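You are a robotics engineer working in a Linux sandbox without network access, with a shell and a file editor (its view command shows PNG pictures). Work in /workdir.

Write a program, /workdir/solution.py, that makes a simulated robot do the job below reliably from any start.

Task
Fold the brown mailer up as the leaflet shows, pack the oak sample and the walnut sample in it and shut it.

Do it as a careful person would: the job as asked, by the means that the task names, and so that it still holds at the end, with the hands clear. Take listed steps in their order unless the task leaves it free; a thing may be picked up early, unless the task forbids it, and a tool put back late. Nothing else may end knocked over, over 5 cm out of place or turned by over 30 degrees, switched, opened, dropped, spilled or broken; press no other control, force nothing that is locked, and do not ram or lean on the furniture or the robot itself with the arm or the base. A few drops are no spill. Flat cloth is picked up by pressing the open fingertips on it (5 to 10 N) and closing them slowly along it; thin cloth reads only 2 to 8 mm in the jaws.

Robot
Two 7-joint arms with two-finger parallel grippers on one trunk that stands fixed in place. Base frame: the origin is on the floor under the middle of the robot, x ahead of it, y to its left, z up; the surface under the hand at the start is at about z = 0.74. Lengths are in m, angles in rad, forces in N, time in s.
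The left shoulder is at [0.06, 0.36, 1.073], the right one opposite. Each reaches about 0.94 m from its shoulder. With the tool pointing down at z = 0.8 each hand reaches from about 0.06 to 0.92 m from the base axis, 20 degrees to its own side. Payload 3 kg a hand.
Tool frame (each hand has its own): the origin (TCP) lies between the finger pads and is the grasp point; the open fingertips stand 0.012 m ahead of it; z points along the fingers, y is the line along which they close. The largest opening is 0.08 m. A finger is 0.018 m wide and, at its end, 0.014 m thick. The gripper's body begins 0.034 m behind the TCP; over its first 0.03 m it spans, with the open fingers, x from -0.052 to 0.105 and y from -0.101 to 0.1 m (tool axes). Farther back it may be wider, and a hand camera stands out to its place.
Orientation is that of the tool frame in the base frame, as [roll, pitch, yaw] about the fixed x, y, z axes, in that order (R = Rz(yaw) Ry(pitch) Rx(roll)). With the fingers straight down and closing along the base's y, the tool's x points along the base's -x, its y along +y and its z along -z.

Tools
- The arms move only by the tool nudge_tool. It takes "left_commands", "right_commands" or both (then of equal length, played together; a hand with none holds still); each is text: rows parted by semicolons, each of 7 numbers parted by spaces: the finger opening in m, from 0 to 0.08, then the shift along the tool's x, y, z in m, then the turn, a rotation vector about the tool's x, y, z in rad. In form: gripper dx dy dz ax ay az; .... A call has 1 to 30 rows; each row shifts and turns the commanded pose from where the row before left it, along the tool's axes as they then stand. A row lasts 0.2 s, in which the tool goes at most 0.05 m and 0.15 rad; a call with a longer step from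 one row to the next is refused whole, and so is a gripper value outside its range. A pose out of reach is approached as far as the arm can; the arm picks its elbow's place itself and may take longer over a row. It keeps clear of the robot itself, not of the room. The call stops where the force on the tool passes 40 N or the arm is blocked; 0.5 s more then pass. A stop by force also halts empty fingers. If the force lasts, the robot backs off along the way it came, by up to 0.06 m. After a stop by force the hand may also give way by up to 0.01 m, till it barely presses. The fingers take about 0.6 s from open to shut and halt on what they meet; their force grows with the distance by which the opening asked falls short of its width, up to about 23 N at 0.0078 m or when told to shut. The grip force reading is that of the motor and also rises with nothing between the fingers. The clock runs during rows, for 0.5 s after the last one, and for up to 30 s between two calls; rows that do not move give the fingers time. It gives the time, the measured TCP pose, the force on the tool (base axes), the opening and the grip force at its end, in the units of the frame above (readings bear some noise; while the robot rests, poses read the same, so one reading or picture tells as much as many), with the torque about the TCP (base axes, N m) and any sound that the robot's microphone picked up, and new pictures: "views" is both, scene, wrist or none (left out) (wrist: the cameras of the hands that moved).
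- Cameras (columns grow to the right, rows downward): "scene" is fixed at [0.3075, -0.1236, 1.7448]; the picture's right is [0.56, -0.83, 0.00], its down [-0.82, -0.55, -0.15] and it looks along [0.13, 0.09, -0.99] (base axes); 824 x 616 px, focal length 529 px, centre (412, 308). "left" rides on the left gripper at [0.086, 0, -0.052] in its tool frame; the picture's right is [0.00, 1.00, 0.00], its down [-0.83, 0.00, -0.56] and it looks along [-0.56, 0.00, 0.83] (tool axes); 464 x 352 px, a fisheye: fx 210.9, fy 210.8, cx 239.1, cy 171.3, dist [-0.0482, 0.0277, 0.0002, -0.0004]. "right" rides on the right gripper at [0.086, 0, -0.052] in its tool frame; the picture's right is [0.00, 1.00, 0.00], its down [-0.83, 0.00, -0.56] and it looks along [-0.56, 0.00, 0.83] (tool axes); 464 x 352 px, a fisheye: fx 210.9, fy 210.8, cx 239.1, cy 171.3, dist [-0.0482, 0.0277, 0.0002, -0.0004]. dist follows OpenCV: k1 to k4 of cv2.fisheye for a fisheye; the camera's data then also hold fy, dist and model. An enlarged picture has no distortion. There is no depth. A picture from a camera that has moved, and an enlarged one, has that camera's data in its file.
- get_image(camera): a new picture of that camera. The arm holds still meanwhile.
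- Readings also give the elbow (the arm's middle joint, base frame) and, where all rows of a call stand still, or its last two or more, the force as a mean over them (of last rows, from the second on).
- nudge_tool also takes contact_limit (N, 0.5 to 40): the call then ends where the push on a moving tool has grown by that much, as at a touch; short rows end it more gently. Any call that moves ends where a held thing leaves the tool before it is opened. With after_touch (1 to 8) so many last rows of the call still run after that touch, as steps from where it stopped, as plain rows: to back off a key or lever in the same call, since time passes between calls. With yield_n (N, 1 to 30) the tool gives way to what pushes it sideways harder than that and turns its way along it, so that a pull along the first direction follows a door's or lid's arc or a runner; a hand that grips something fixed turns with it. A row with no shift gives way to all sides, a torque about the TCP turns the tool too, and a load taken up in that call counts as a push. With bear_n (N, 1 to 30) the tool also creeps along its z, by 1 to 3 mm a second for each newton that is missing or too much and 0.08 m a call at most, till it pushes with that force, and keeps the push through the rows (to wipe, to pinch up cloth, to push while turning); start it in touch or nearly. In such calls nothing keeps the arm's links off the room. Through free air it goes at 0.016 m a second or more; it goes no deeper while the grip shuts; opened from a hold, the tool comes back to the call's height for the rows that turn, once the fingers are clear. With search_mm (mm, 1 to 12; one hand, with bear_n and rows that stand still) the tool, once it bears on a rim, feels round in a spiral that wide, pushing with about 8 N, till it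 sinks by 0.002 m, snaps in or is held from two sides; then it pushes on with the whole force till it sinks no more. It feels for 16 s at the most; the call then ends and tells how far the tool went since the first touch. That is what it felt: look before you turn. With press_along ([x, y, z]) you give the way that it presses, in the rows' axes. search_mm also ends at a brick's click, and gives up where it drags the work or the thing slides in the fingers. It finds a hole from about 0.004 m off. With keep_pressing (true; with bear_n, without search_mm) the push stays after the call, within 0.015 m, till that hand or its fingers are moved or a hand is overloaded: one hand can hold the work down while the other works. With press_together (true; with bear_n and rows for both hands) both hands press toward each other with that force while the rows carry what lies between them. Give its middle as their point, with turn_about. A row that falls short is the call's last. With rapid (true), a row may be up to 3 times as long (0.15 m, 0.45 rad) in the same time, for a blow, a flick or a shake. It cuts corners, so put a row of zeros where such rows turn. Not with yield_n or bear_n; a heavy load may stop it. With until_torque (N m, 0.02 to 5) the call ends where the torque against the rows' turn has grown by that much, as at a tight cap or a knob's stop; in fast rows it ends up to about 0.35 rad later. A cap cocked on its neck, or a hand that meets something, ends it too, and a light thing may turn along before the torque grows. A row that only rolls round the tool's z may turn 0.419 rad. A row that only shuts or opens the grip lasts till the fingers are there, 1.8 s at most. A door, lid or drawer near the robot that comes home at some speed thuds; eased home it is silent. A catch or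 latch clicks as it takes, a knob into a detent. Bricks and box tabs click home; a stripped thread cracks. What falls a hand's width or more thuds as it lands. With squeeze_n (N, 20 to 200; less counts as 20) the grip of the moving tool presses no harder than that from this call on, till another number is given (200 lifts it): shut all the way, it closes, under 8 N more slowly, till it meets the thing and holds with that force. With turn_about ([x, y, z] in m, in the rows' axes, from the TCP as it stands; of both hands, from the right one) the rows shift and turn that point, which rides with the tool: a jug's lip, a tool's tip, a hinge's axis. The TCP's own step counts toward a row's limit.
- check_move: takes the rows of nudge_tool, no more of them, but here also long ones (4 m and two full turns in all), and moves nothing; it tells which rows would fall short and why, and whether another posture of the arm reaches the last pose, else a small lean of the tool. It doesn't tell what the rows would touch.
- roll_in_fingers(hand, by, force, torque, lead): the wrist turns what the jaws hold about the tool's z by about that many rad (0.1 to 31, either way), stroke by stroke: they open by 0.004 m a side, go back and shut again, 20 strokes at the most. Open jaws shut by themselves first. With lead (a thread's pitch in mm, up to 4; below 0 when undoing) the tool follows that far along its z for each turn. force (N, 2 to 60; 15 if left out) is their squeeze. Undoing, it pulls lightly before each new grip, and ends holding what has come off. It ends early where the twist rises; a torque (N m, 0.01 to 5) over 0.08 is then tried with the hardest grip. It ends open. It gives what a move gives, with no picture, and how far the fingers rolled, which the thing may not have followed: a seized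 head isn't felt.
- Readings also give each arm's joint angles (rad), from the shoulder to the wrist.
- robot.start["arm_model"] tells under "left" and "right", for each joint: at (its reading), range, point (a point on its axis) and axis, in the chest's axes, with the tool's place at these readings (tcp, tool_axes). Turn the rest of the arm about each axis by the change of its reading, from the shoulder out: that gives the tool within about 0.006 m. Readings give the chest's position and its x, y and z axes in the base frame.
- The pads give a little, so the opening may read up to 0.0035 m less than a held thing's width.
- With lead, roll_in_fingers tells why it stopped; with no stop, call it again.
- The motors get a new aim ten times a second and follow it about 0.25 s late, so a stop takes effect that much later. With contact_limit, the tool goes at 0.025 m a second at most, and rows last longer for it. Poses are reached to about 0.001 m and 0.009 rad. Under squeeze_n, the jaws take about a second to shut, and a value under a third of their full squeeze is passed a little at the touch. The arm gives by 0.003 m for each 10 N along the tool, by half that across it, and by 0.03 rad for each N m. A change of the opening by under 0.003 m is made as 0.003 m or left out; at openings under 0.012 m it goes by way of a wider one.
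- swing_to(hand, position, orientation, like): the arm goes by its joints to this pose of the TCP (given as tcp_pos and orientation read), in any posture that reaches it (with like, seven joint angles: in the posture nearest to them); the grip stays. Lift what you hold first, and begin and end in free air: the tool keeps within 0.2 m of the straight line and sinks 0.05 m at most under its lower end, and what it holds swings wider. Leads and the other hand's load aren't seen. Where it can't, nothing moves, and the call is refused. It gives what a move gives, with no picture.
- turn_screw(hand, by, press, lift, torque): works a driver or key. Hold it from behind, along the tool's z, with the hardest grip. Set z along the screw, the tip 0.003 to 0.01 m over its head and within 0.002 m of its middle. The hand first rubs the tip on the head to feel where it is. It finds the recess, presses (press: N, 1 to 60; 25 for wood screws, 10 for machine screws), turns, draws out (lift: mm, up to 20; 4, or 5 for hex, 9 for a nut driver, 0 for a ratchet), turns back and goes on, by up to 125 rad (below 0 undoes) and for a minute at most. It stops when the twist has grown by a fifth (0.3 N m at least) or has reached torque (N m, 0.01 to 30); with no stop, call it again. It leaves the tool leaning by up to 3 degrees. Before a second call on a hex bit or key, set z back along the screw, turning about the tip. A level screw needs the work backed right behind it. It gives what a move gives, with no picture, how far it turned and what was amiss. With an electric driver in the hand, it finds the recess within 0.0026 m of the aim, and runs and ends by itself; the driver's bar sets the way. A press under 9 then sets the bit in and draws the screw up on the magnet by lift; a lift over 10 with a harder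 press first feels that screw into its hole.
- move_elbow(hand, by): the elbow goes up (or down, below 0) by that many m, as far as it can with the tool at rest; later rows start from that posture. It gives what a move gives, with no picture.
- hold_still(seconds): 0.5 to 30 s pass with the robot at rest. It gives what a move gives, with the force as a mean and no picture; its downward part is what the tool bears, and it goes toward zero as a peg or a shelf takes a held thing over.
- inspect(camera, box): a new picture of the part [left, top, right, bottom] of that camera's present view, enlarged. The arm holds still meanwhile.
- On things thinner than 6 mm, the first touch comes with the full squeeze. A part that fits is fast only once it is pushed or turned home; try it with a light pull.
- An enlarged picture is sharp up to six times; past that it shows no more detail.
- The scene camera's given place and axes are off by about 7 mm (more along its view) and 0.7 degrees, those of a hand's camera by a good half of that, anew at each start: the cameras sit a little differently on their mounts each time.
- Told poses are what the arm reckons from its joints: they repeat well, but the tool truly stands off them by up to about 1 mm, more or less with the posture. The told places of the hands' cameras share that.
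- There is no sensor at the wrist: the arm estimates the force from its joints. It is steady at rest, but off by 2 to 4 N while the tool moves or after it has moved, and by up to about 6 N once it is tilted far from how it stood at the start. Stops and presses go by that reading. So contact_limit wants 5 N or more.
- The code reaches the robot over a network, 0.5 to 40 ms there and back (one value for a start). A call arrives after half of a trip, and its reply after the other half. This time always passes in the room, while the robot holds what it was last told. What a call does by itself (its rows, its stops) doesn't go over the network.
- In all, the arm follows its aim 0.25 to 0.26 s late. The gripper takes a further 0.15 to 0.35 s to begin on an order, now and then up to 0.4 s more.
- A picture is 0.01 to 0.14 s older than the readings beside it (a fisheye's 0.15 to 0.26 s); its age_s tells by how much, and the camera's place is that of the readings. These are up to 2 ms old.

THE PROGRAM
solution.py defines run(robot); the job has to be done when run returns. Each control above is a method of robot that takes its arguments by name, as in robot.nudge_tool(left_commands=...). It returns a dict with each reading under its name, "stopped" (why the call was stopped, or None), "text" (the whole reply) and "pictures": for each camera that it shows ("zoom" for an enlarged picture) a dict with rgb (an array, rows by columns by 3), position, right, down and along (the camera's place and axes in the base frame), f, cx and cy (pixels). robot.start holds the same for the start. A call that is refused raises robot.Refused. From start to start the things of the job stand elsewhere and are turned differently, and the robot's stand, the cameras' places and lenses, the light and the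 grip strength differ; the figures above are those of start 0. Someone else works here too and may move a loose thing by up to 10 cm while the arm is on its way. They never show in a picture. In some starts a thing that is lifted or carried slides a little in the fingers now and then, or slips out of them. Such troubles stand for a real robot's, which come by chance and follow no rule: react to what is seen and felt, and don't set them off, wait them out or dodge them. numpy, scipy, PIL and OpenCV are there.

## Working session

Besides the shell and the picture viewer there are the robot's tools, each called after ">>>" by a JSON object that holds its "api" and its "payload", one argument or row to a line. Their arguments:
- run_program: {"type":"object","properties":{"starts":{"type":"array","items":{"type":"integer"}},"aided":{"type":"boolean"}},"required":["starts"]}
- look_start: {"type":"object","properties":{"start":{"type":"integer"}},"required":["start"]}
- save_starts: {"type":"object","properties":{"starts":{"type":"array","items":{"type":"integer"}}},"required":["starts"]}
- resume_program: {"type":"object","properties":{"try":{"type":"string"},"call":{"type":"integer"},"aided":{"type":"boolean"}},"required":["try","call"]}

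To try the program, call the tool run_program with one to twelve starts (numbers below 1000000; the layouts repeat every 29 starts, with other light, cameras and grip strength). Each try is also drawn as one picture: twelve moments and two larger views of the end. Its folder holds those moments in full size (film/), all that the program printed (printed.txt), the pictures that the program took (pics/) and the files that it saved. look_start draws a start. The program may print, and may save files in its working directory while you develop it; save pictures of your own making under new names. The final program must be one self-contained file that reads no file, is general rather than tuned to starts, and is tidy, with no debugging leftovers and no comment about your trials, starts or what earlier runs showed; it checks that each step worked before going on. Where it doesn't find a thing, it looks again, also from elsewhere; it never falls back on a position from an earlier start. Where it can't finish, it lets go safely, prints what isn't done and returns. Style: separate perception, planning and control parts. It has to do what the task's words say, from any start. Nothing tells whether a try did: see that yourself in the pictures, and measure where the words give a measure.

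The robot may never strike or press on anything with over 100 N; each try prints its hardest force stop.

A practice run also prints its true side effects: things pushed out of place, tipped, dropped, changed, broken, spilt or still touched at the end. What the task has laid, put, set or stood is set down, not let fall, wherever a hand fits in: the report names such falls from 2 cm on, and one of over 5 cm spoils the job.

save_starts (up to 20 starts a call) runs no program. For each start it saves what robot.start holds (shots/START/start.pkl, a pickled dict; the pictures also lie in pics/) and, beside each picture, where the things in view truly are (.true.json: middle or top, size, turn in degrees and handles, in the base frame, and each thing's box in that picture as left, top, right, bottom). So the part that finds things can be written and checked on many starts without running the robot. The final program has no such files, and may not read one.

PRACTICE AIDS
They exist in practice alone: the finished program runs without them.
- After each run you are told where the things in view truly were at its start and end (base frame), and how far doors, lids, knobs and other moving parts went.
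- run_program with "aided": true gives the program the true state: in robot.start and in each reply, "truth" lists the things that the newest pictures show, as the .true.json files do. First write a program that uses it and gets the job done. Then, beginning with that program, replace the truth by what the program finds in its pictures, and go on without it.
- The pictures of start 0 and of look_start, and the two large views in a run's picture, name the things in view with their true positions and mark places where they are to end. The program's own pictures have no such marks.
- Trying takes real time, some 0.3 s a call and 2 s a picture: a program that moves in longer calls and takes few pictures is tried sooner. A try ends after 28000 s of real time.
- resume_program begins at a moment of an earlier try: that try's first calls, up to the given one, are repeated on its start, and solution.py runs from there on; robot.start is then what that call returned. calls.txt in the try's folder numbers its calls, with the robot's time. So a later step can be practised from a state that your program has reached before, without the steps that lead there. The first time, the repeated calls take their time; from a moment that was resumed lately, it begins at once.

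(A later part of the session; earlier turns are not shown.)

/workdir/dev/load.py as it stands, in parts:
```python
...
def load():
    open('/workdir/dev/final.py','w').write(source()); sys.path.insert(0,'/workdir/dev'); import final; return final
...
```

View /workdir/dev/t891.png

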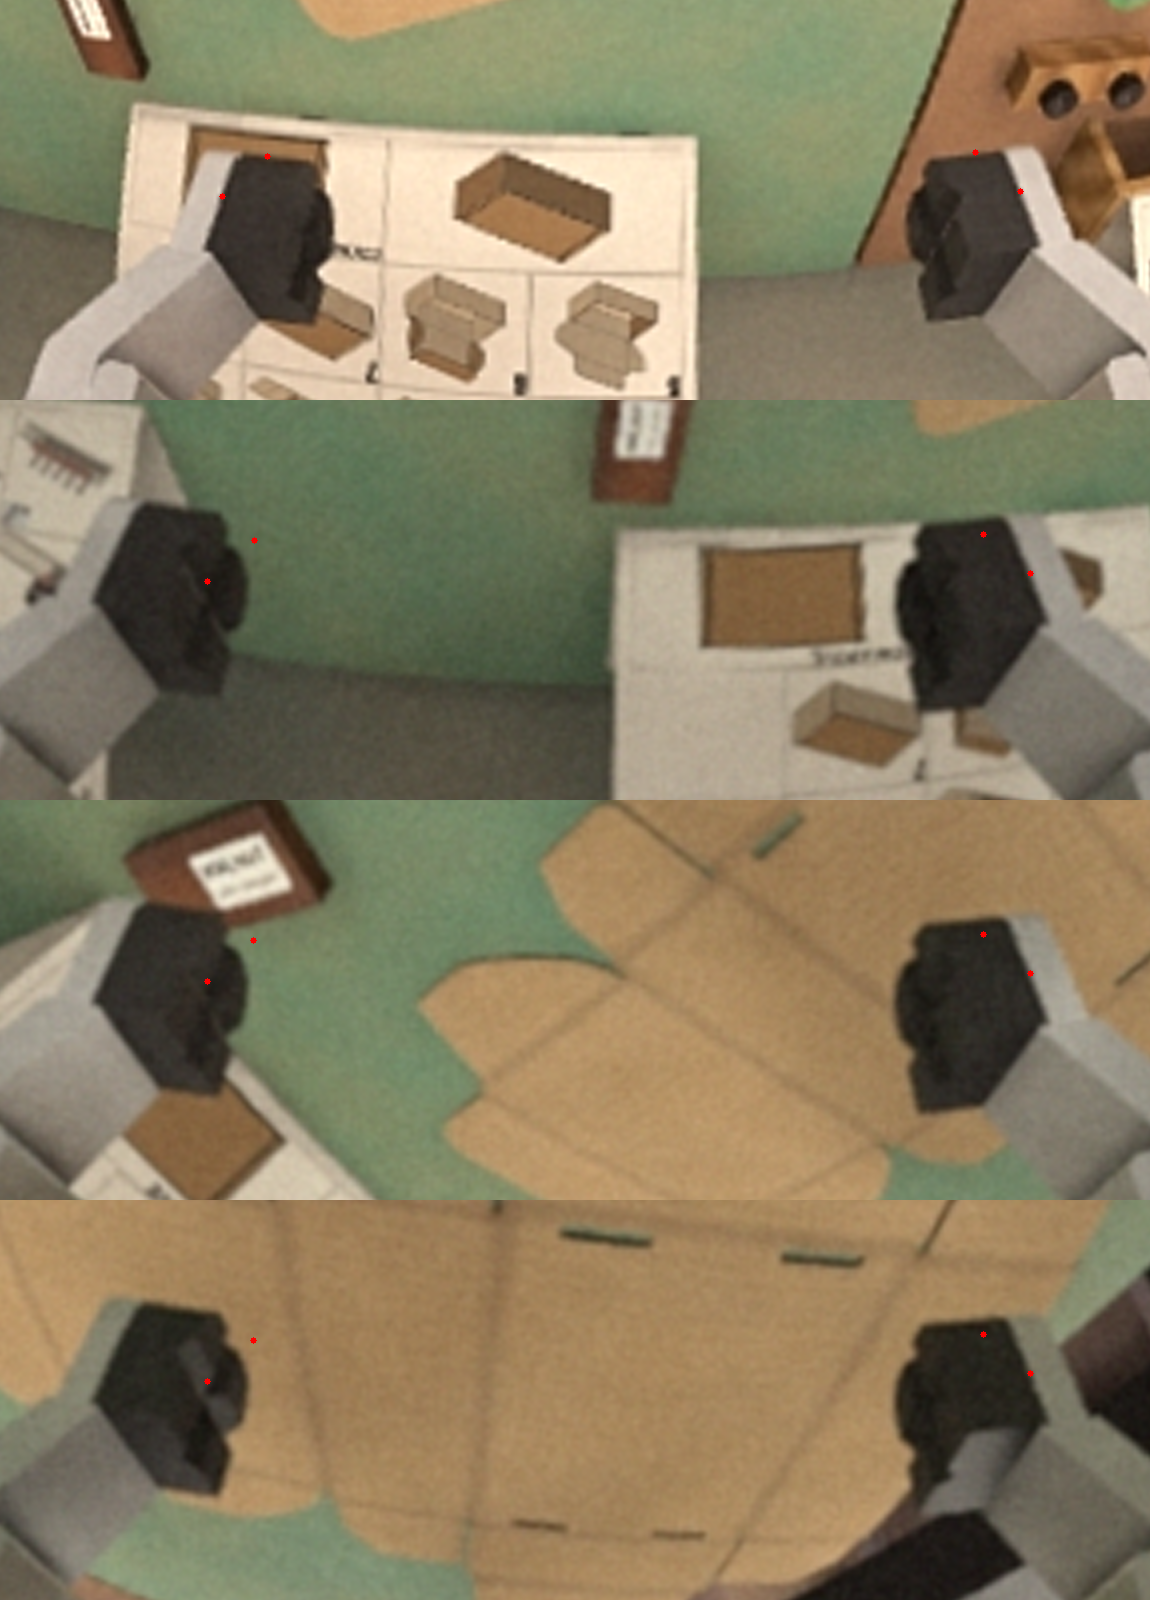

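```bash
cd /workdir; cat src/p3*.py src/p4*.py
```

```text
# ======================================================================================
# Planning: the hands' poses for each fold, in the mailer's frame, for a worker on the right
# ======================================================================================

MID = CARD / 2
LID_HINGE = vec(0, 57.5, 62.5)
LID, TUCK = 109.6, 53.9                     # their lengths


def ramp(x, xs, ys):
    return float(np.interp(x, xs, ys))


def leaning(angle, toward, camera):
    """The axes of a hand that leans toward one azimuth, with its camera on the side of another."""
    upright = np.c_[heading(camera), heading(camera - 90), -Z]
    return rotation(heading(toward + 90), angle) @ upright


def by_corner(point, axes, x=0, y=0, gap=0):
    """The pose that puts the spot (x, y) of the fingertips' end on the point."""
    return Way(point - axes[:, 0] * x - axes[:, 1] * y, axes, gap)


def by_back(point, axes, direction, gap=0):
    """The end of the finger's back that looks along the direction is on the point."""
    return by_corner(point, axes, 0, (FINGER_Y + gap / 2) * np.sign(axes[:, 1] @ direction), gap)


def by_lead(point, axes, direction, gap=0):
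    """The fingertip corner that stands out farthest along the direction is on the point."""
    x, y, _ = np.sign(direction @ axes)
    return by_corner(point, axes, FINGER_X * x, (FINGER_Y + gap / 2) * y, gap)


def standing(u, v, axes, gap):
    """The fingertips stand on the flat card."""
    return Way(vec(u, v, by_lead(CARD * Z, axes, -Z, gap).tip[2]), axes, gap)


def chain(hinge, outward, lengths, angles):
    """The end of a row of panels, the last one's direction and the normal of its inner face."""
    slopes = np.cumsum(angles)
    end = hinge + sum(length * (outward * cos(slope) + Z * sin(slope)) for length, slope in zip(lengths, slopes))
    return end, outward * cos(slopes[-1]) + Z * sin(slopes[-1]), Z * cos(slopes[-1]) - outward * sin(slopes[-1])


def past_edge(axes, along, turned):
    """The way in which a fingertip overlaps an edge: along the finger at first, then down the panel's face."""
    share = ramp(turned, (0, 15), (0, 1))
    return (1 - share) * axes[:, 2] - share * along


def lip(hinge, outward, length, angle, preload, lean):
    """A finger's back presses on a free edge and lifts it by friction."""
    end, along, normal = chain(hinge, outward, [length], [angle])
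    axes = leaning(lean, -90 * outward[1], 0)
    return by_back(end + MID * normal - preload * along + CARD * axes[:, 2], axes, -outward)


def side_hold(u, v=0, gap=70):
    """The open fingers pin a flat panel on the left."""
    return standing(-u, v, leaning(20, 180, 180), gap)


def wall_grip(u, z, angle, lean, gap):
    """The jaws stand round the front wall. They lean along it, as square pads can cling to the card."""
    along = vec(0, -cos(angle), sin(angle))
    return Way(vec(u, -56.5, MID) + (z - MID) * along, rotation(X, 90 - angle) @ leaning(lean, 0, 0), gap)


def nook_pose(corner, camera, clearance):
    """The shut fingertips stand just over the bench, in an inner corner of the flat blank's outline."""
    outward = vec(*np.sign(corner), 0)
    return by_lead(vec(*corner, .7) + clearance * outward, leaning(0, 0, camera), -outward)


def lookout(x, y):
    """A pose in the base frame from which the hand's camera sees the bench."""
    return Way(vec(x, y, 1080), leaning(20, 0, 180), 80)


LOOKOUTS = [(lookout(450, 300), lookout(450, -130)), (lookout(400, 420), lookout(400, -330)),
            (lookout(600, 220), lookout(600, -200))]
CALIBRATION_POSES = [Way(vec(190, -40, 300), leaning(0, 0, -90), 80), Way(vec(190, 0, 190), leaning(15, 180, -30), 80),
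                     Way(vec(150, 50, 100), leaning(0, 0, 30), 80)]
BASE_HOLD = standing(-25, 15, leaning(42, 90, -90), 0)
FRONT_HINGE = vec(42, -56.5, MID)


def front_lip(angle, preload):
    return lip(FRONT_HINGE, -Y, 60.3, angle, preload, 10)


def front_push(angle, preload=5, overlap=0):
    """The finger gets under the front wall's edge and pushes it over."""
    axes = leaning(ramp(angle, (50, 100, 130, 145), (0, 33, 33, 26)), -90, 0)
    end, along, normal = chain(FRONT_HINGE, -Y, [60.3], [angle])
    on_edge = end - preload * along + overlap * axes[:, 2]
    on_face = FRONT_HINGE + ramp(angle, (75, 130), (50, 48)) * along
    share = ramp(angle, (62, 75), (0, 1))
    return by_back((1 - share) * on_edge + share * on_face - MID * normal, axes, Y)


def tuck_lip(angle, preload):
    return lip(vec(25, 227.1, MID), Y, TUCK, angle, preload, 14)


def back_chain(u, angles, length=61 + LID + TUCK):
    """A point on the back wall, lid and tuck flap, so far along them."""
    lengths = np.clip(length - vec(0, 61, 61 + LID), 0, (61, LID, TUCK))
    return chain(vec(u, 56.5, MID), Y, lengths, angles)


def back_hook(angle, preload, overlap=11, gap=36):
    """The outer finger's pad lifts the tuck flap's edge, and the lid and back wall with it."""
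    axes = leaning(10, 90, 0)
    lid, tuck = ramp(angle, (0, 12, 25), (0, 13, 20)), ramp(angle, (0, 5, 15), (17, 26, 29))
    end, _, normal = back_chain(0, (angle, lid, tuck))
    return by_corner(end - MID * normal - preload * Y + overlap * axes[:, 2], axes, 0, -gap / 2, gap)


def back_pinch(angle, gap=0):
    """The jaws hold the tuck flap while the back wall stands at this angle."""
    lid, slope = ramp(angle, (24, 70), (20, 14)), ramp(angle, (24, 60, 110), (80, 90, 104))
    end, along, _ = back_chain(0, (angle, lid, slope - angle - lid))
    return Way(end - 15 * along, leaning(90 - slope, 90, 0), gap)


def back_push(angle, preload=0):
    """The fingertips push from behind, ever nearer to the back wall's crease."""
    angles = angle, ramp(angle, (50, 110, 140, 160), (10, 14, 8, 0)), ramp(angle, (50, 110, 140), (3, 10, 0))
    lean = ramp(angle, (70, 140, 165), (28, 25, 12))
    if angle <= 90:
        end, along, normal = back_chain(15, angles)
        end = end - preload * Y + 20 * past_edge(leaning(lean, 90, -90), along, sum(angles) + lean - 85)
    else:
        end, _, normal = back_chain(15, angles, ramp(angle, (90, 130, 160), (204.5, 94.5, 56.5)))
    axes = rotation(Y, 12) @ leaning(lean, 90, -90)
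    return by_corner(end - MID * normal, axes, FINGER_X, ramp(angle, (100, 130), (0, -FINGER_Y * np.sign(axes[2, 1]))))


def back_ear(angle):
    """One open finger turns the back ear in, while the hand turns with it."""
    gap, turn = 72, min(angle, 90)
    axes = rotation(Z, -turn) @ leaning(ramp(angle, (15, 60, 100, 146), (28, 16, 16, 21)), 0, 0)
    crease = vec(89.8, ramp(angle, (0, 90, 110, 146), (62, 58.5, 59, 62.5)), ramp(angle, (90, 146), (31, 36)))
    touch = crease + ramp(angle, (90, 150), (32, 42)) * heading(-angle) + MID * heading(90 - angle)
    return Way(touch + FINGER_X * heading(-turn) - gap / 2 * heading(90 - turn), axes, gap)


def front_ear(angle):
    axes = rotation(X, ramp(angle, (0, 90, 140), (8, 0, -6))) @ leaning(17, 0, -90)
    radius, x = (ramp(angle, (0, 90), (42, 40)), -1) if angle <= 90 else (ramp(angle, (90, 146), (22, 32)), 1)
    touch = vec(89.8, -58.3, 29) + radius * heading(angle) + MID * heading(angle - 90)
    return by_corner(touch, axes, FINGER_X * x, FINGER_Y)


def lid_nudge(v):
    """The fingers stand behind the upright tuck flap."""
    return Way(vec(40, v, 205), leaning(0, 0, -90), 0)


def side_push(outer, roll, preload, overlap, lean, gap=0, v=-2):
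    """A finger's back bears on the side wall's end; roll is the sum of the two creases over the outer wall."""
    end, along, normal = chain(vec(93.3, v, MID), X, (61, 6.8, 57.7), (outer, .6 * roll, .4 * roll))
    axes = leaning(lean, 180, -90)
    touch = end + ramp(outer + roll, (20, 60), (MID, -MID)) * normal - preload * along
    return by_back(touch + overlap * past_edge(axes, along, outer + roll - lean - 75), axes, -X, gap)


def side_lip(roll, preload):
    return side_push(roll / 10, roll, preload, ramp(roll, (30, 50), (CARD, 6)), 12)


def side_lift(outer):
    return side_push(outer, ramp(outer, (0, 15, 70, 91), (22, 31, 34, 40)), 0, ramp(outer, (45, 70, 91), (12, 22, 19)),
                     ramp(outer, (0, 15, 35, 65, 85), (-15, -28, -28, -10, 0)),
                     ramp(outer, (40, 86), (0, 60)), ramp(outer, (30, 80), (-2, -9)))


def side_roll(roll):
    return side_push(91, roll, 0, ramp(roll, (40, 90), (18, 6)), 0, 60, -9)


def straddle(u, z, gap):
    """One finger is outside the side wall, the other within the box."""
    return Way(vec(u, -9, z), leaning(0, 0, -90), gap)


def lid_axes(angle):
    """The direction of the lid or tuck flap, by its angle from the upright, and its outer normal."""
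    return vec(0, -sin(angle), cos(angle)), vec(0, cos(angle), sin(angle))


def wing_push(angle, clearance=0):
    """The front finger folds the wing while the rear one stays behind the lid."""
    along, normal = lid_axes(7)
    radius = ramp(angle, (110, 150), (41, 37))
    out = radius * cos(angle) + MID * sin(angle) + FINGER_X * sin(20)
    pad = radius * sin(angle) - MID * cos(angle) - ramp(angle, (72, 98), (FINGER_Y, 0)) - clearance
    gap = max(pad + 2.5, 0)
    tip = LID_HINGE + 58 * along + (82 + out) * X + (gap / 2 - pad) * normal
    return Way(tip, rotation(X, 7) @ leaning(70, 0, 180), gap)


BACK_STOP = by_lead(vec(-68, 58, 48), leaning(44, 150, 140), -Y, 80)


def on_tuck(lid, tuck, distance):
    """A point of the tuck flap's outer face, so far from its crease."""
    along, normal = lid_axes(lid + tuck)
    return LID_HINGE - 15 * X + LID * lid_axes(lid)[0] + distance * along + MID * normal


def tuck_press(lid, tuck):
    """The shut fingertips bear on the tuck flap's free edge, later on its face."""
    tip = on_tuck(lid, tuck, TUCK) if lid + tuck < 90 else on_tuck(lid, tuck, TUCK - FINGER_Y) - FINGER_Y * Y
    return Way(tip, leaning(0, 0, 0), 0)


def tuck_fork(lid, tuck, lean, gap):
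    """The front fingertip rests on the tuck flap, the rear one stands behind the lid."""
    edge = FINGER_Y if lid + tuck - lean < 90 else 0
    return by_corner(on_tuck(lid, tuck, 30 + edge), leaning(lean, -90, 0), 0, gap / 2 + edge, gap)


def lid_press(lid, gap=66):
    """The rear fingertip rests on the lid."""
    return by_corner(on_tuck(lid, 0, -30), leaning(32, -90, 0), 0, -gap / 2, gap)


GRIP_OFFSET, GRIP_HEIGHT = 24, 6            # a sample is held so far from its middle and its underside
CARRY_HEIGHT = 46


def stretch(points):
    """How far the right arm has to reach out."""
    return np.linalg.norm(points[..., :2] - SHOULDERS[1], axis=-1)


def sample_grip(place, like=None, offset=GRIP_OFFSET):
    """The jaws stand round a sample, toward its nearer end or the same as before. All is in the base frame."""
    usual = np.degrees(np.arctan2(like.axes[1, 0], like.axes[0, 0])) if like else 210
    azimuth = wrap(place.yaw - usual, 180) + usual
    lean = ramp(stretch(place.origin), (NEAR_REACH - 60, NEAR_REACH - 10, FAR_REACH, FAR_REACH + 35), (-8, 4, 4, 18))
    return Way(place.origin + offset * heading(azimuth) + GRIP_HEIGHT * Z, leaning(lean, azimuth, azimuth), 68)


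def sample_carry(u, v, z, gap=0):
    return Way(vec(u, v, z), leaning(4, -90, -90), gap)


# ======================================================================================
# Planning: where on the bench to work
# ======================================================================================

class Bench:
    """Maps of how far each cell lies inside the bench's edges, and how far from any fixed obstacle."""

    def __init__(self, views, things):
        z = things[0].frame.origin[2]
        bare = cv2.morphologyEx(np.uint8(bare_bench(views, z)), cv2.MORPH_OPEN, np.ones((3, 3), np.uint8)) > 0
        free = np.any([bare, *(footprint(thing, 20) for thing in things)], 0)
        _, blobs, sizes, _ = cv2.connectedComponentsWithStats(np.uint8(~free))
        labels = cv2.connectedComponents(np.uint8(free | (sizes[blobs, cv2.CC_STAT_AREA] < 15)))[1]
        free = labels == labels[map_cells(things[0].frame.origin)]
        top = self.hull(free & bare)
        toward_robot = top.copy()
        toward_robot[0, abs(MAP_Y) < 150] = True
        self.inside = self.depth(top)
        self.room = self.depth(free | ((self.inside < 15) & ((self.inside > -45) | self.hull(toward_robot))))

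    @staticmethod
    def hull(mask):
        filled = np.zeros(mask.shape, np.uint8)
        return cv2.fillConvexPoly(filled, cv2.convexHull(cv2.findNonZero(np.uint8(mask))), 1) > 0

    @staticmethod
    def depth(mask):
        inner, outer = (cv2.distanceTransform(np.uint8(m), cv2.DIST_L2, 5) for m in (mask, ~mask))
        return (inner - outer) * CELL


def placed_at(points, places):
    """Where the mailer-frame points lie, for each of the places (x, y, yaw)."""
    places = np.asarray(places, float)[..., None, :]
    u, v = np.asarray(points, float)[:, :2].T
    c, s = cos(places[..., 2]), sin(places[..., 2])
    return np.stack([places[..., 0] + c * u - s * v, places[..., 1] + s * u + c * v], -1)


def both_sides(*points):
    return np.array([(side * u, v) for u, v in points for side in (-1, 1)], float)


class Site(NamedTuple):
    """What a part of the work needs of its place, as points in the mailer's frame."""
    best: tuple             # the x, y and yaw that suit the arms, and how far each may stray
    slack: tuple
    borne: np.ndarray       # these must be over the bench
    low: np.ndarray         # these must be clear of the samples
    wide: np.ndarray        # and these too of all else
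    far: list               # the left arm and the right must reach these


BLANK = Thing(MAILER, Frame(np.zeros(3), 0)).rim()[::4, :2]
BLANK_MIDDLE = vec(0, 50, 0)
BOX_OUTLINE = both_sides((97, -60), (97, 0), (97, 60), (32, -60), (32, 60))
FLAT_SITE = Site(best=(420, 100, -88), slack=(70, 50, 9),
                 borne=both_sides((185, 0), (185, 60), (85, -80), (60, 300)),
                 low=np.r_[BLANK, both_sides((45, 315), (75, -165))],
                 wide=np.r_[both_sides((0, 350), (45, 350)), [(290, -25), (290, 25)]],
                 far=[(0, 305), (70, 135)])
BOX_SITE = Site(best=(520, 60, -90), slack=(35, 55, 8),
                borne=both_sides((185, -55), (185, 55)),
                low=np.r_[BLANK[abs(BLANK[:, 1]) < 60],
                          both_sides((262, 0), (200, 110), (200, -110), (180, 180), (90, 180))],
                wide=np.r_[both_sides((290, -30), (290, 30), (345, -25), (345, 25)), [(-150, 205), (-70, 205)]],
                far=[(-70, 140), (40, 90)])


def shortfall(field, points, places, margin):
    return np.maximum(margin - field[map_cells(placed_at(points, places))].min(-1), 0)


def sample_room(sample):
    return Bench.depth(~footprint(sample))


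def choose_place(bench, samples, site):
    """The x, y and yaw that best suit the arms, the bench and the samples."""
    places = lattice(range(330, 640, 10), range(-80, 260, 10), range(-104, -55, 4)).reshape(-1, 3)
    cost = (((places - site.best) / site.slack) ** 2).sum(1)
    cost += (shortfall(bench.inside, site.borne, places, 5) / 3) ** 2
    cost += (shortfall(bench.room, np.r_[site.low, site.wide], places, 15) / 3) ** 2
    reach = np.linalg.norm(placed_at(site.far, places) - SHOULDERS, axis=-1)
    cost += (np.maximum(reach - EASY_REACH, 0) ** 2).sum(1) / 9
    for sample in samples:
        cost += .7 * (shortfall(sample_room(sample), site.low, places, 20) > 0)
    return places[cost.argmin()]


OPEN_BOX = np.array([(97, -60, 60, 65), (133, 35, 65, 168), (82, 20, 62, 232)])     # parts: right, front, back, top


def choose_packing_place(bench, samples, hand_outline, start):
    """The nearest place for the open box at which the hand can take a sample and draw it out to the right."""
    places = place_of(start) + lattice(range(-100, 101, 10), range(0, 101, 10), [0]).reshape(-1, 3)
    shifts = (places - place_of(start)) @ start.axes
    u, v, z = np.moveaxis(start.local(hand_outline) - shifts[:, None], -1, 0)[..., None]
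    right, front, back, top = OPEN_BOX.T
    overlap = np.where(z < top, np.min([right - u, v - front, back - v], 0), -np.inf).max((1, 2))
    cost = np.linalg.norm(shifts, axis=1) + 10 * np.maximum(overlap + 18, 0)
    cost += 10 * (shortfall(bench.inside, BOX_OUTLINE, places, 5) + shortfall(bench.room, BOX_OUTLINE, places, 40))
    for sample in samples:
        cost += 10 * shortfall(sample_room(sample), BOX_OUTLINE, places, 10)
    return places[cost.argmin()]


def place_of(frame):
    return vec(*frame.origin[:2], frame.yaw)


def frame_at(place, z):
    return Frame(vec(*place[:2], z), place[2])


def slide(corners, step):
    """Places along a route through the corners, on which the blank's middle goes in straight lines."""
    def middle(yaw):
        return vec(*(rotation(Z, yaw) @ BLANK_MIDDLE)[:2], 0)

    spots, route = [corner + middle(corner[2]) for corner in corners], [corners[0]]
    for a, b in zip(spots, spots[1:]):
        count = int((np.linalg.norm((b - a)[:2]) + 3 * abs(b - a)[2]) / step) + 2
        route += [spot - middle(spot[2]) for spot in np.linspace(a, b, count)[1:]]
    return np.array(route)


CAGES = [np.array([(side * u, v), (-side * 141.6, -57.6)])[::order]     # opposite inner corners, left hand's first
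         for u, v in ((141.6, 57.6), (82.4, 220)) for side in (-1, 1) for order in (-1, 1)]
HAND_ROOM = 135                             # what a gripper's body needs round such a corner


def can_cage(bench, corners, route, room):
    """At which places of the route the arms reach these corners, clear of each other and with so much room."""
    rays = placed_at(corners, route) - SHOULDERS
    reach = np.linalg.norm(rays, axis=-1)
    arms = SHOULDERS[:, None] + rays[:, :, None] * np.linspace(.3, 1, 8)[:, None]
    apart = np.linalg.norm(arms[:, 0, :, None] - arms[:, 1, None], axis=-1).min((1, 2))
    roomy = shortfall(bench.room, corners, route, room) == 0
    return roomy & (apart > 175) & (reach.min(1) > 280) & (reach.max(1) < 775)


def choose_route(bench, samples, start, goal):
    """A route for the flat blank: straight, or with the turn made at a better spot."""
    turn = wrap(goal[2] - start[2])
    options = []
    for yaw in [start[2] + turn] + [start[2] + turn - 360 * np.sign(turn)] * int(abs(turn) > 135):
        end = vec(*goal[:2], yaw)
        options.append([start, end])
        for spot in lattice(range(340, 640, 20), range(0, 300, 30)).reshape(-1, 2):
            ends = [vec(*spot - (rotation(Z, a) @ BLANK_MIDDLE)[:2], a) for a in (start[2], yaw)]
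            options.append([start, *ends, end])
    rooms = [sample_room(sample) for sample in samples]

    def gaps(route, room):
        caged = np.array([can_cage(bench, cage, route, room) for cage in CAGES])
        return (~(caged[:, 1:] & caged[:, :-1]).any(0)).sum()

    def cost(corners):
        route = slide(corners, 20)
        lack = shortfall(bench.room, BLANK, route, 15) + shortfall(bench.inside, [BLANK_MIDDLE], route, 120)
        return (len(route) + (lack ** 2).sum() + 300 * gaps(route, 0) + 6 * gaps(route, HAND_ROOM)
                + sum(25 * shortfall(room, BLANK, route, 15).any() for room in rooms))

    return slide(min(options, key=cost), 8)


def choose_stroke(bench, route):
    """The cage that goes farthest along the route, the side for each hand's camera, and that part of the route.

    A cage with room all round for the grippers' bodies is preferred.
    """
    for room in (HAND_ROOM, HAND_ROOM - 15, HAND_ROOM - 40, 0):
        counts = [np.argmin([*can_cage(bench, cage, route, room), False]) for cage in CAGES]
        if max(counts) >= min(len(route), 8):
            break
    corners, route = CAGES[np.argmax(counts)], route[:max(counts)]
    if len(route) < 2:
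        raise Trouble("the blank lies out of reach")
    midway = route[len(route) // 2]
    rays = placed_at(corners, midway) - SHOULDERS
    cameras = np.degrees(np.arctan2(rays[:, 1], rays[:, 0])) + (135, 225) - midway[2]
    return corners, np.rint(cameras / 90) * 90, route


def swept(points, places):
    mask = np.zeros((len(MAP_X), len(MAP_Y)), bool)
    mask[map_cells(placed_at(points, places))] = True
    return mask


def choose_parking(bench, sample, others, work_area):
    """The nearest spot at the right that is clear of the work, with a free way to it."""
    points = map_points(sample.frame.origin[2])
    lack = [85 - Bench.depth(~work_area), 80 - bench.room, 60 - bench.inside, points[..., 1],
            stretch(points) - EASY_REACH + 15, NEAR_REACH + 20 - stretch(points), 340 - points[..., 0],
            *(85 - sample_room(other) for other in others)]
    way = sample.frame.origin + np.linspace(0, 1, 8)[1:, None, None, None] * (points - sample.frame.origin)
    lack.append(55 - bench.room[map_cells(way)].min(0))
    cost = np.linalg.norm(points - sample.frame.origin, axis=-1) + (np.maximum(lack, 0) ** 2).sum(0)
    cost += 3 * np.maximum(125 - bench.room, 0)
    return points[np.unravel_index(cost.argmin(), cost.shape)]


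# ======================================================================================
# Planning: the arms' postures
# ======================================================================================

class Arm:
    """The kinematics of one arm."""

    def __init__(self, start, hand):
        model, chest = start["arm_model"][hand], np.array(start["chest axes"])
        self.side = -1 if hand == "left" else 1
        self.zero, self.limits = np.array(model["at"]), np.array(model["range"])
        self.pivots = (np.array(model["point"]) @ chest + start["chest position"]) * 1000
        self.axes = unit(np.array(model["axis"]) @ chest)
        self.tool = Rotation.from_matrix((np.array(model["tool_axes"]) @ chest).T).as_matrix()
        self.tip = (np.array(model["tcp"]) @ chest + start["chest position"]) * 1000 + TIP * self.tool[:, 2]

    def forward(self, joints):
        """The fingertips' place, the tool's axes, and the joints' pivots and axes."""
        turn, shift, pivots, axes = np.eye(3), np.zeros(3), [], []
        for pivot, axis, angle in zip(self.pivots, self.axes, np.degrees(joints - self.zero)):
            pivots.append(turn @ pivot + shift)
            axes.append(turn @ axis)
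            turn = turn @ rotation(axis, angle)
            shift = pivots[-1] - turn @ pivot
        return turn @ self.tip + shift, turn @ self.tool, np.array(pivots), np.array(axes)

    def track(self, way, joints, like=None):
        """The joints that reach the pose by the least motion, or nearest to like, and the error left."""
        for count in range(60):
            tip, tool, pivots, axes = self.forward(joints)
            error = np.r_[way.tip - tip, 300 * tool @ turn_between(tool, way.axes)]
            jacobian = np.r_[np.cross(axes, tip - pivots).T, 300 * axes.T]
            inverse = jacobian.T @ np.linalg.inv(jacobian @ jacobian.T + 10 * np.eye(6))
            step = inverse @ error
            if like is not None and count < 50:
                step += (np.eye(7) - inverse @ jacobian) @ (vec(.3, .1, .3, .1, .5, .1, 0) * (like - joints))
            elif abs(error).max() < .05:
                break
            joints = np.clip(joints + step * .3 / max(abs(step).max(), .3), *self.limits.T)
        return joints, np.linalg.norm(error)

    def posture(self, way, elbow):
        """The joints for a pose, with the elbow swung outward by about so many rad."""
        wrist = way.tip - 212 * way.axes[:, 2] - self.pivots[0]
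        azimuth = self.side * np.arctan2(wrist[1], wrist[0])
        roll, middle = azimuth - self.side * np.arctan2(-way.axes[1, 0], -way.axes[0, 0]), self.limits[6].mean()
        like = vec(azimuth - elbow, .3, elbow, 2.2, 0, .7, middle + wrap(roll - middle, 2 * np.pi))
        return self.track(way, like, like)[0]

    def outline(self, way, elbow):
        """Points round the hand and the wrist, at the height of their undersides, for an upright hand."""
        _, _, pivots, axes = self.forward(self.posture(way, elbow))
        ring = np.array([58 * heading(azimuth) - 50 * Z for azimuth in range(0, 360, 30)])
        hubs = pivots[4] + np.array([0 * Z, 90 * axes[5], 60 * unit(pivots[3] - pivots[4])])
        body = np.array([(x, side * y, -46) for side in (-1, 1)
                         for x, y in ((-52, 25), (-21, 101), (21, 101), (60, 50), (105, 22))])
        return np.vstack([way.tip + body @ way.axes.T, *(hub + ring for hub in hubs)])

    def prepare(self, entry, ways, elbow):
        """The joints at the entry pose from which the ways can be followed, well off the joints' ends."""
        def rated(change):
            first = joints = self.posture(ways[0], elbow + change)
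            merit = .12
            for way in ways:
                joints, error = self.track(way, joints)
                merit = min(merit, abs(joints[:, None] - self.limits).min() - (error > 1) * error / 50)
            return merit - .05 * abs(change), first

        merit, joints = rated(0)
        if merit < .12:
            joints = max((rated(change) for change in (0, -.2, .2, -.4, .4, -.6)), key=lambda found: found[0])[1]
        for share in np.linspace(0, 1, 8)[1:]:
            joints = self.track(entry._replace(tip=ways[0].tip + share * (entry.tip - ways[0].tip)), joints)[0]
        return joints
```

```bash
cd /workdir; cat src/p5*.py; ls shots | wc -l; ls shots | sort -n | tr '\n' ' '
```

```text
# ======================================================================================
# Control
# ======================================================================================

STIFFNESS = 3.3                             # N for each mm by which a hand is held off its aim
SAFE_HEIGHT = 320                           # over the bench, and clear of the upright lid


class Rig:
    """Moves the hands through poses in the base frame."""

    def __init__(self, robot):
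        self.robot, self.reading, self.clicks = robot, robot.start, 0
        self.aim = {hand: self.measured(hand) for hand in HANDS}

    def measured(self, hand):
        return hand_pose(self.reading, hand)

    def width(self, hand):
        return self.measured(hand).gap

    def lift_force(self, hand):
        return self.reading[hand + "_force"][2]

    def settle(self, hand):
        """After a stop, a swing or a release, the robot goes on from where the hand stands."""
        self.aim[hand] = self.measured(hand).grip(self.aim[hand].gap)

    def call(self, control, **arguments):
        try:
            self.reading = control(**arguments)
        except self.robot.Refused as refusal:
            raise Trouble(f"the robot refused: {refusal}")
        sounds = [line for line in self.reading["text"].splitlines() if line.startswith("heard")]
        self.clicks += sum(line.count("click") for line in sounds)
        return self.reading["stopped"]

    def rows(self, paths, step):
        """The paths cut into rows of equal count; None in a path, or its end, holds that hand still."""
        rows = {hand: [self.aim[hand]] for hand in paths}
        for index in range(max(map(len, paths.values()))):
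            legs = {}
            for hand, path in paths.items():
                a = rows[hand][-1]
                b = path[index] if index < len(path) and path[index] is not None else a
                legs[hand] = a, b, turn_between(a.axes, b.axes)
            count = max(max(np.linalg.norm(b.back(TIP).tip - a.back(TIP).tip) / step, np.linalg.norm(turn) / .135)
                        for a, b, turn in legs.values())
            for hand, (a, b, turn) in legs.items():
                for share in np.linspace(0, 1, max(int(np.ceil(count - 1e-6)), 1) + 1)[1:]:
                    axes = a.axes @ Rotation.from_rotvec(turn * share).as_matrix()
                    rows[hand].append(Way(a.tip + share * (b.tip - a.tip), axes, b.gap))
        return {hand: ways[1:] for hand, ways in rows.items()}

    def commands(self, hand, ways):
        lines = []
        for a, b in zip([self.aim[hand], *ways], ways):
            shift = (b.back(TIP).tip - a.back(TIP).tip) @ a.axes
            lines.append(" ".join(f"{x:.6f}" for x in (b.gap / 1000, *shift / 1000, *turn_between(a.axes, b.axes))))
        return ";".join(lines)

    def move(self, paths, step=40, carrying=False, roughly=False, **options):
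        """Follow the paths, by at most step a row; roughly, they may fall short.

        Slow work goes on after a single jolt, and, unless carrying, after a card has slipped out of the jaws.
        """
        rows, jolted = self.rows(paths, step), False
        while any(rows.values()):
            stop = self.call(self.robot.nudge_tool, **options,
                             **{hand + "_commands": self.commands(hand, ways[:30]) for hand, ways in rows.items()})
            if stop:
                rest = self.take_up(rows, stop)
                close = all(np.linalg.norm(ways[0].tip - self.aim[hand].tip) < 20 for hand, ways in rest.items())
                if "passed its limit" in stop and close and not jolted:
                    jolted = True
                elif carrying or "left the tool" not in stop:
                    raise Trouble(stop)
                rows = self.rows(rest, 40)
                continue
            for hand, ways in rows.items():
                self.aim[hand], rows[hand] = ways[:30][-1], ways[30:]
            if "out of reach" in self.reading["text"]:
                for hand in rows:
                    self.settle(hand)
                if roughly:
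                    return
                raise Trouble("a pose was out of reach")

    def take_up(self, rows, stop):
        """Aim at where a stop has left the hands, and give what remains of their paths."""
        done = int(stop.split("row")[1].split()[0].strip(":,")) - 1 if "row" in stop else 0
        rest = {hand: rows[hand][done:] if hand in rows else [self.aim[hand]] for hand in HANDS}
        self.aim = {hand: self.measured(hand).grip(ways[0].gap) for hand, ways in rest.items()}
        return rest

    def set_gap(self, hand, gap):
        self.move({hand: [self.aim[hand].grip(gap)] * 4})

    def release(self, hand, gap):
        self.set_gap(hand, gap)
        self.settle(hand)

    def swing(self, hand, way, joints):
        stop = self.call(self.robot.swing_to, hand=hand, position=(way.back(TIP).tip / 1000).tolist(),
                         orientation=Rotation.from_matrix(way.axes).as_euler("xyz").tolist(), like=joints.tolist())
        self.settle(hand)
        if stop:
            raise Trouble(stop)

    def press(self, hand, way, force):
        """Come down slowly from just above the pose till the fingertips push with this force."""
        idle, depth = self.lift_force(hand), force / STIFFNESS
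        self.move({hand: [way.up(-depth)]}, step=2)
        felt = self.lift_force(hand) - idle
        if felt < 1:
            raise Trouble("the fingers met nothing")
        if felt < force - 4:
            self.move({hand: [way.up(-depth - (force - felt) / STIFFNESS)]}, step=2)

    def feel(self, hand, way, step, **options):
        """Go toward the pose, but no farther than to a touch. Tells whether there was one."""
        try:
            self.move({hand: [way]}, step, contact_limit=8, **options)
        except Trouble as stop:
            if "as much as was asked" not in str(stop):
                raise
            return True
        return False

    def wait(self, seconds):
        self.call(self.robot.hold_still, seconds=seconds)


class Hands:
    """Moves a working hand and a holding one in the mailer's frame.

    All poses are written for a worker on the right, and mirrored when the left hand works.
    """

    def __init__(self, robot, scene):
        self.rig, self.scene = Rig(robot), scene
        self.arms = {hand: Arm(robot.start, hand) for hand in HANDS}
        self.on_wall = False
        self.assign(1)

    def assign(self, side):
        self.side = side
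        self.holder, self.worker = HANDS[::side]

    def placed(self, way):
        return self.scene.mailer.frame.out(way.on_side(self.side))

    def here(self, hand):
        return self.scene.mailer.frame.into(self.rig.aim[hand]).on_side(self.side)

    def move(self, work=(), hold=(), step=40, **options):
        paths = {self.worker: work, self.holder: hold}
        self.rig.move({hand: [way and self.placed(way) for way in path] for hand, path in paths.items() if path},
                      step, **options)

    def swing(self, hand, way, later=(), elbow=.3):
        """Swing to a pose in the base frame, in a posture that suits the later ones."""
        self.rig.swing(hand, way, self.arms[hand].prepare(way, later or [way], elbow))

    def lift(self, z):
        """Both hands go straight up to this height over the bench."""
        paths = {hand: [aim.up(self.scene.height + z - aim.tip[2])] for hand, aim in self.rig.aim.items()
                 if aim.tip[2] < self.scene.height + z - 20}
        if paths:
            self.rig.move(paths, roughly=True)

    def go_to(self, ways):
        """Both hands swing to poses in the base frame, first the one that makes room for the other."""
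        self.lift(SAFE_HEIGHT)
        left_first = ways[0].tip[1] - self.rig.aim["right"].tip[1] > self.rig.aim["left"].tip[1] - ways[1].tip[1]
        for hand, way in list(zip(HANDS, ways))[::1 if left_first else -1]:
            if np.linalg.norm(way.tip - self.rig.aim[hand].tip) > 10:
                self.swing(hand, way)

    def give_way(self, y):
        """The left hand looks on from well to the left of this y, so that the right one can work alone."""
        self.lift(SAFE_HEIGHT)
        self.go_to((lookout(430, y + 300), self.rig.aim["right"]))

    def aside(self, hand, way):
        """The pose high over this one, and out at the hand's own side of the mailer."""
        side, (u, v, z) = 1 if hand == self.worker else -1, way.tip
        return way._replace(tip=vec(side * max(side * u, 190), v, max(z, SAFE_HEIGHT)))

    def stand_clear(self):
        paths = {}
        for hand in HANDS:
            way = self.here(hand)
            aside = self.aside(hand, way)
            if np.linalg.norm(aside.tip - way.tip) > 20:
                paths[hand] = [way.up(aside.tip[2] - way.tip[2]), aside]
        if paths:
            self.move(paths.get(self.worker), paths.get(self.holder), roughly=True)

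    def enter(self, side, work=(), hold=(), later=(), elbow=.8):
        """Swing the hands into their postures out at the sides, and follow the paths in from there."""
        self.assign(side)
        self.stand_clear()
        for hand, path, ahead in ((self.worker, work, later), (self.holder, hold, ())):
            if path:
                ways = [self.placed(way) for way in (path[-1], *ahead)]
                self.swing(hand, self.placed(self.aside(hand, path[0])), ways, elbow)
        self.move(work, hold)

    def press(self, way, force):
        self.rig.press(self.holder, self.placed(way), force)

    def pinch_wall(self, hand):
        self.rig.set_gap(hand, 0)
        if not 1 < self.rig.width(hand) < 8:
            raise Trouble("the front wall is not between the jaws")

    def take_wall(self, grip):
        """The holder shuts its jaws on the front wall and pushes the mailer down on the bench."""
        self.move(hold=[grip.back(38).shifted(v=-6), grip], step=15)
        self.on_wall, grip = True, grip.grip(0)
        self.pinch_wall(self.holder)
        self.move(hold=[grip.up(-2), grip.up(-5)], step=2)

    def leave_wall(self):
        self.rig.settle(self.holder)
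        self.rig.release(self.holder, 70)
        self.on_wall, way = False, self.here(self.holder).shifted(v=-26)
        self.move(hold=[way, way.back(36), way.back(45).shifted(v=-44)], step=20)

    def back_off(self):
        """Let go of whatever is held, and draw both hands back along their fingers."""
        for hand in (self.worker, self.holder):
            self.rig.settle(hand)
            if hand == self.holder and self.on_wall:
                self.leave_wall()
            elif self.here(hand).tip[2] < SAFE_HEIGHT - 60:
                if self.rig.width(hand) > self.rig.aim[hand].gap + 1:
                    self.rig.release(hand, min(self.rig.width(hand) + 12, 80))
                self.rig.move({hand: [self.rig.aim[hand].back(55)]}, step=15, roughly=True)
33
0 1 2 3 4 5 6 7 8 9 10 11 12 13 14 15 16 17 18 19 20 21 22 23 24 25 26 27 28 29 30 32 41 
```

>>> {"api": "save_starts", "payload": {
  "starts": [5000,5001,5002,5003,5004,5005,5006,5007,5008,5009,5010,5011,5012,5013,5014,5015,5016,5017,5018,5019]
}}

```text
shots/5000: start.pkl, pics/000_scene.true.json, pics/000_right.true.json, pics/000_left.true.json
shots/5001: start.pkl, pics/000_scene.true.json, pics/000_right.true.json, pics/000_left.true.json
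shots/5002: start.pkl, pics/000_scene.true.json, pics/000_right.true.json, pics/000_left.true.json
shots/5003: start.pkl, pics/000_scene.true.json, pics/000_right.true.json, pics/000_left.true.json
shots/5004: start.pkl, pics/000_scene.true.json, pics/000_right.true.json, pics/000_left.true.json
shots/5005: start.pkl, pics/000_scene.true.json, pics/000_right.true.json, pics/000_left.true.json
shots/5006: start.pkl, pics/000_scene.true.json, pics/000_right.true.json, pics/000_left.true.json
shots/5007: start.pkl, pics/000_scene.true.json, pics/000_right.true.json, pics/000_left.true.json
shots/5008: start.pkl, pics/000_scene.true.json, pics/000_right.true.json, pics/000_left.true.json
shots/5009: start.pkl, pics/000_scene.true.json, pics/000_right.true.json, pics/000_left.true.json
shots/5010: start.pkl, pics/000_scene.true.json, pics/000_right.true.json, pics/000_left.true.json
shots/5011: start.pkl, pics/000_scene.true.json, pics/000_right.true.json, pics/000_left.true.json
shots/5012: start.pkl, pics/000_scene.true.json, pics/000_right.true.json, pics/000_left.true.json
shots/5013: start.pkl, pics/000_scene.true.json, pics/000_right.true.json, pics/000_left.true.json
shots/5014: start.pkl, pics/000_scene.true.json, pics/000_right.true.json, pics/000_left.true.json
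shots/5015: start.pkl, pics/000_scene.true.json, pics/000_right.true.json, pics/000_left.true.json
shots/5016: start.pkl, pics/000_scene.true.json, pics/000_right.true.json, pics/000_left.true.json
shots/5017: start.pkl, pics/000_scene.true.json, pics/000_right.true.json, pics/000_left.true.json
shots/5018: start.pkl, pics/000_scene.true.json, pics/000_right.true.json, pics/000_left.true.json
shots/5019: start.pkl, pics/000_scene.true.json, pics/000_right.true.json, pics/000_left.true.json
```

```bash
cd /workdir; ls shots/3 shots/3/pics; python3 - <<'E'
import json,glob,numpy as np
for L in range(29):
    f=glob.glob(f'shots/{L}/pics/*scene*.true.json')[0]
    T=json.load(open(f)); T=T if isinstance(T,list) else T.get('things',T)
    if L==0: print(json.dumps(T)[:900])
    out=[]
    for t in T:
        n=t.get('name','')
        if 'sample' in n:
            p=np.array(t.get('middle') or t.get('top'))*1000
            out.append(f"{n[:6]} {p[0]:.0f},{p[1]:.0f} R{np.hypot(p[0]-60,p[1]+360):.0f} L{np.hypot(p[0]-60,p[1]-360):.0f}")
    print(L,out)
E
cat dev/moved.py; tail -40 runs/112_start873/calls.txt | cut -c1-100
```

```text
shots/3:
pics
start.pkl

shots/3/pics:
000_left.json
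000_left.png
000_left.true.json
000_right.json
000_right.png
000_right.true.json
000_scene.json
000_scene.png
000_scene.true.json
[{"name": "brown mailer", "centre": [0.397, 0.05, 0.741], "size": [0.186, 0.113, 0.003], "yaw": -93.0, "tilt": 0, "foot_top_z": [0.74, 0.743], "box": [305, 257, 418, 362]}, {"name": "oak sample", "centre": [0.394, -0.258, 0.748], "size": [0.095, 0.05, 0.017], "yaw": 83.0, "tilt": 0, "foot_top_z": [0.74, 0.757], "box": [469, 373, 526, 427]}, {"name": "brown mailer inside", "top": [0.401, 0.05, 0.743], "size": [0.142, 0.086], "yaw": -93.0}, {"name": "walnut sample", "centre": [0.621, -0.184, 0.748], "size": [0.095, 0.05, 0.017], "yaw": -27.0, "tilt": 0, "foot_top_z": [0.74, 0.757], "box": [499, 256, 555, 302]}, {"name": "brown mailer left lid wing", "centre": [0.576, 0.144, 0.741], "handles": [[0.589, 0.164, 0.741]], "moves": "turns", "axis": [1.0, -0.06, 0.0], "pivot": [0.573, 0.121, 0.741], "now": 0.0, "shut_open": [90.0, 0.0], "box": [359, 189, 397, 235]}, {"name": "brown mailer left ba
import pickle,glob,sys,numpy as np
for d in sorted(sum([glob.glob('/workdir/runs/'+a) for a in sys.argv[1:]],[])):
    last={}; out=[]
    for f in sorted(glob.glob(d+'/state_*.pkl')):
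        S=pickle.load(open(f,'rb'))
        for k,q in S['truth'].items():
            if 'brown mailer' in k or 'sample' in k or 'centre' not in q: continue
            c=np.array(q['centre'])*1e3
            if k in last and .5<np.abs(c-last[k]).max()<25: out.append('%s n%d %s'%(k,S['n'],(c-last[k]).round()))
            last[k]=c
    if out: print(d[14:],*out[:6],sep=' | ')
401 669.6 s swing_to
402 670.6 s hold_still
403 670.6 s get_image
404 670.7 s get_image
405 671.9 s hold_still
406 671.9 s get_image
407 672.0 s get_image
408 674.8 s swing_to
409 676.0 s swing_to
410 677.0 s hold_still
411 677.0 s get_image
412 677.1 s get_image
413 681.1 s swing_to
414 683.2 s swing_to
415 684.2 s hold_still
416 684.3 s get_image
417 684.3 s get_image
418 687.6 s swing_to
419 689.9 s swing_to
420 690.9 s hold_still
421 690.9 s get_image
422 691.0 s get_image
423 692.2 s hold_still
424 692.2 s get_image
425 692.3 s get_image
426 694.6 s swing_to
427 695.8 s swing_to
428 696.8 s hold_still
429 696.9 s get_image
430 696.9 s get_image
431 700.9 s swing_to
432 703.6 s swing_to
433 704.7 s hold_still
434 704.7 s get_image
435 704.7 s get_image
436 707.8 s swing_to
437 709.3 s swing_to
438 710.3 s hold_still
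439 710.3 s get_image
440 710.4 s get_imageTraceback (most recent call last):
  File "<stdin>", line 10, in <module>
TypeError: unsupported operand type(s) for *: 'NoneType' and 'int'
```

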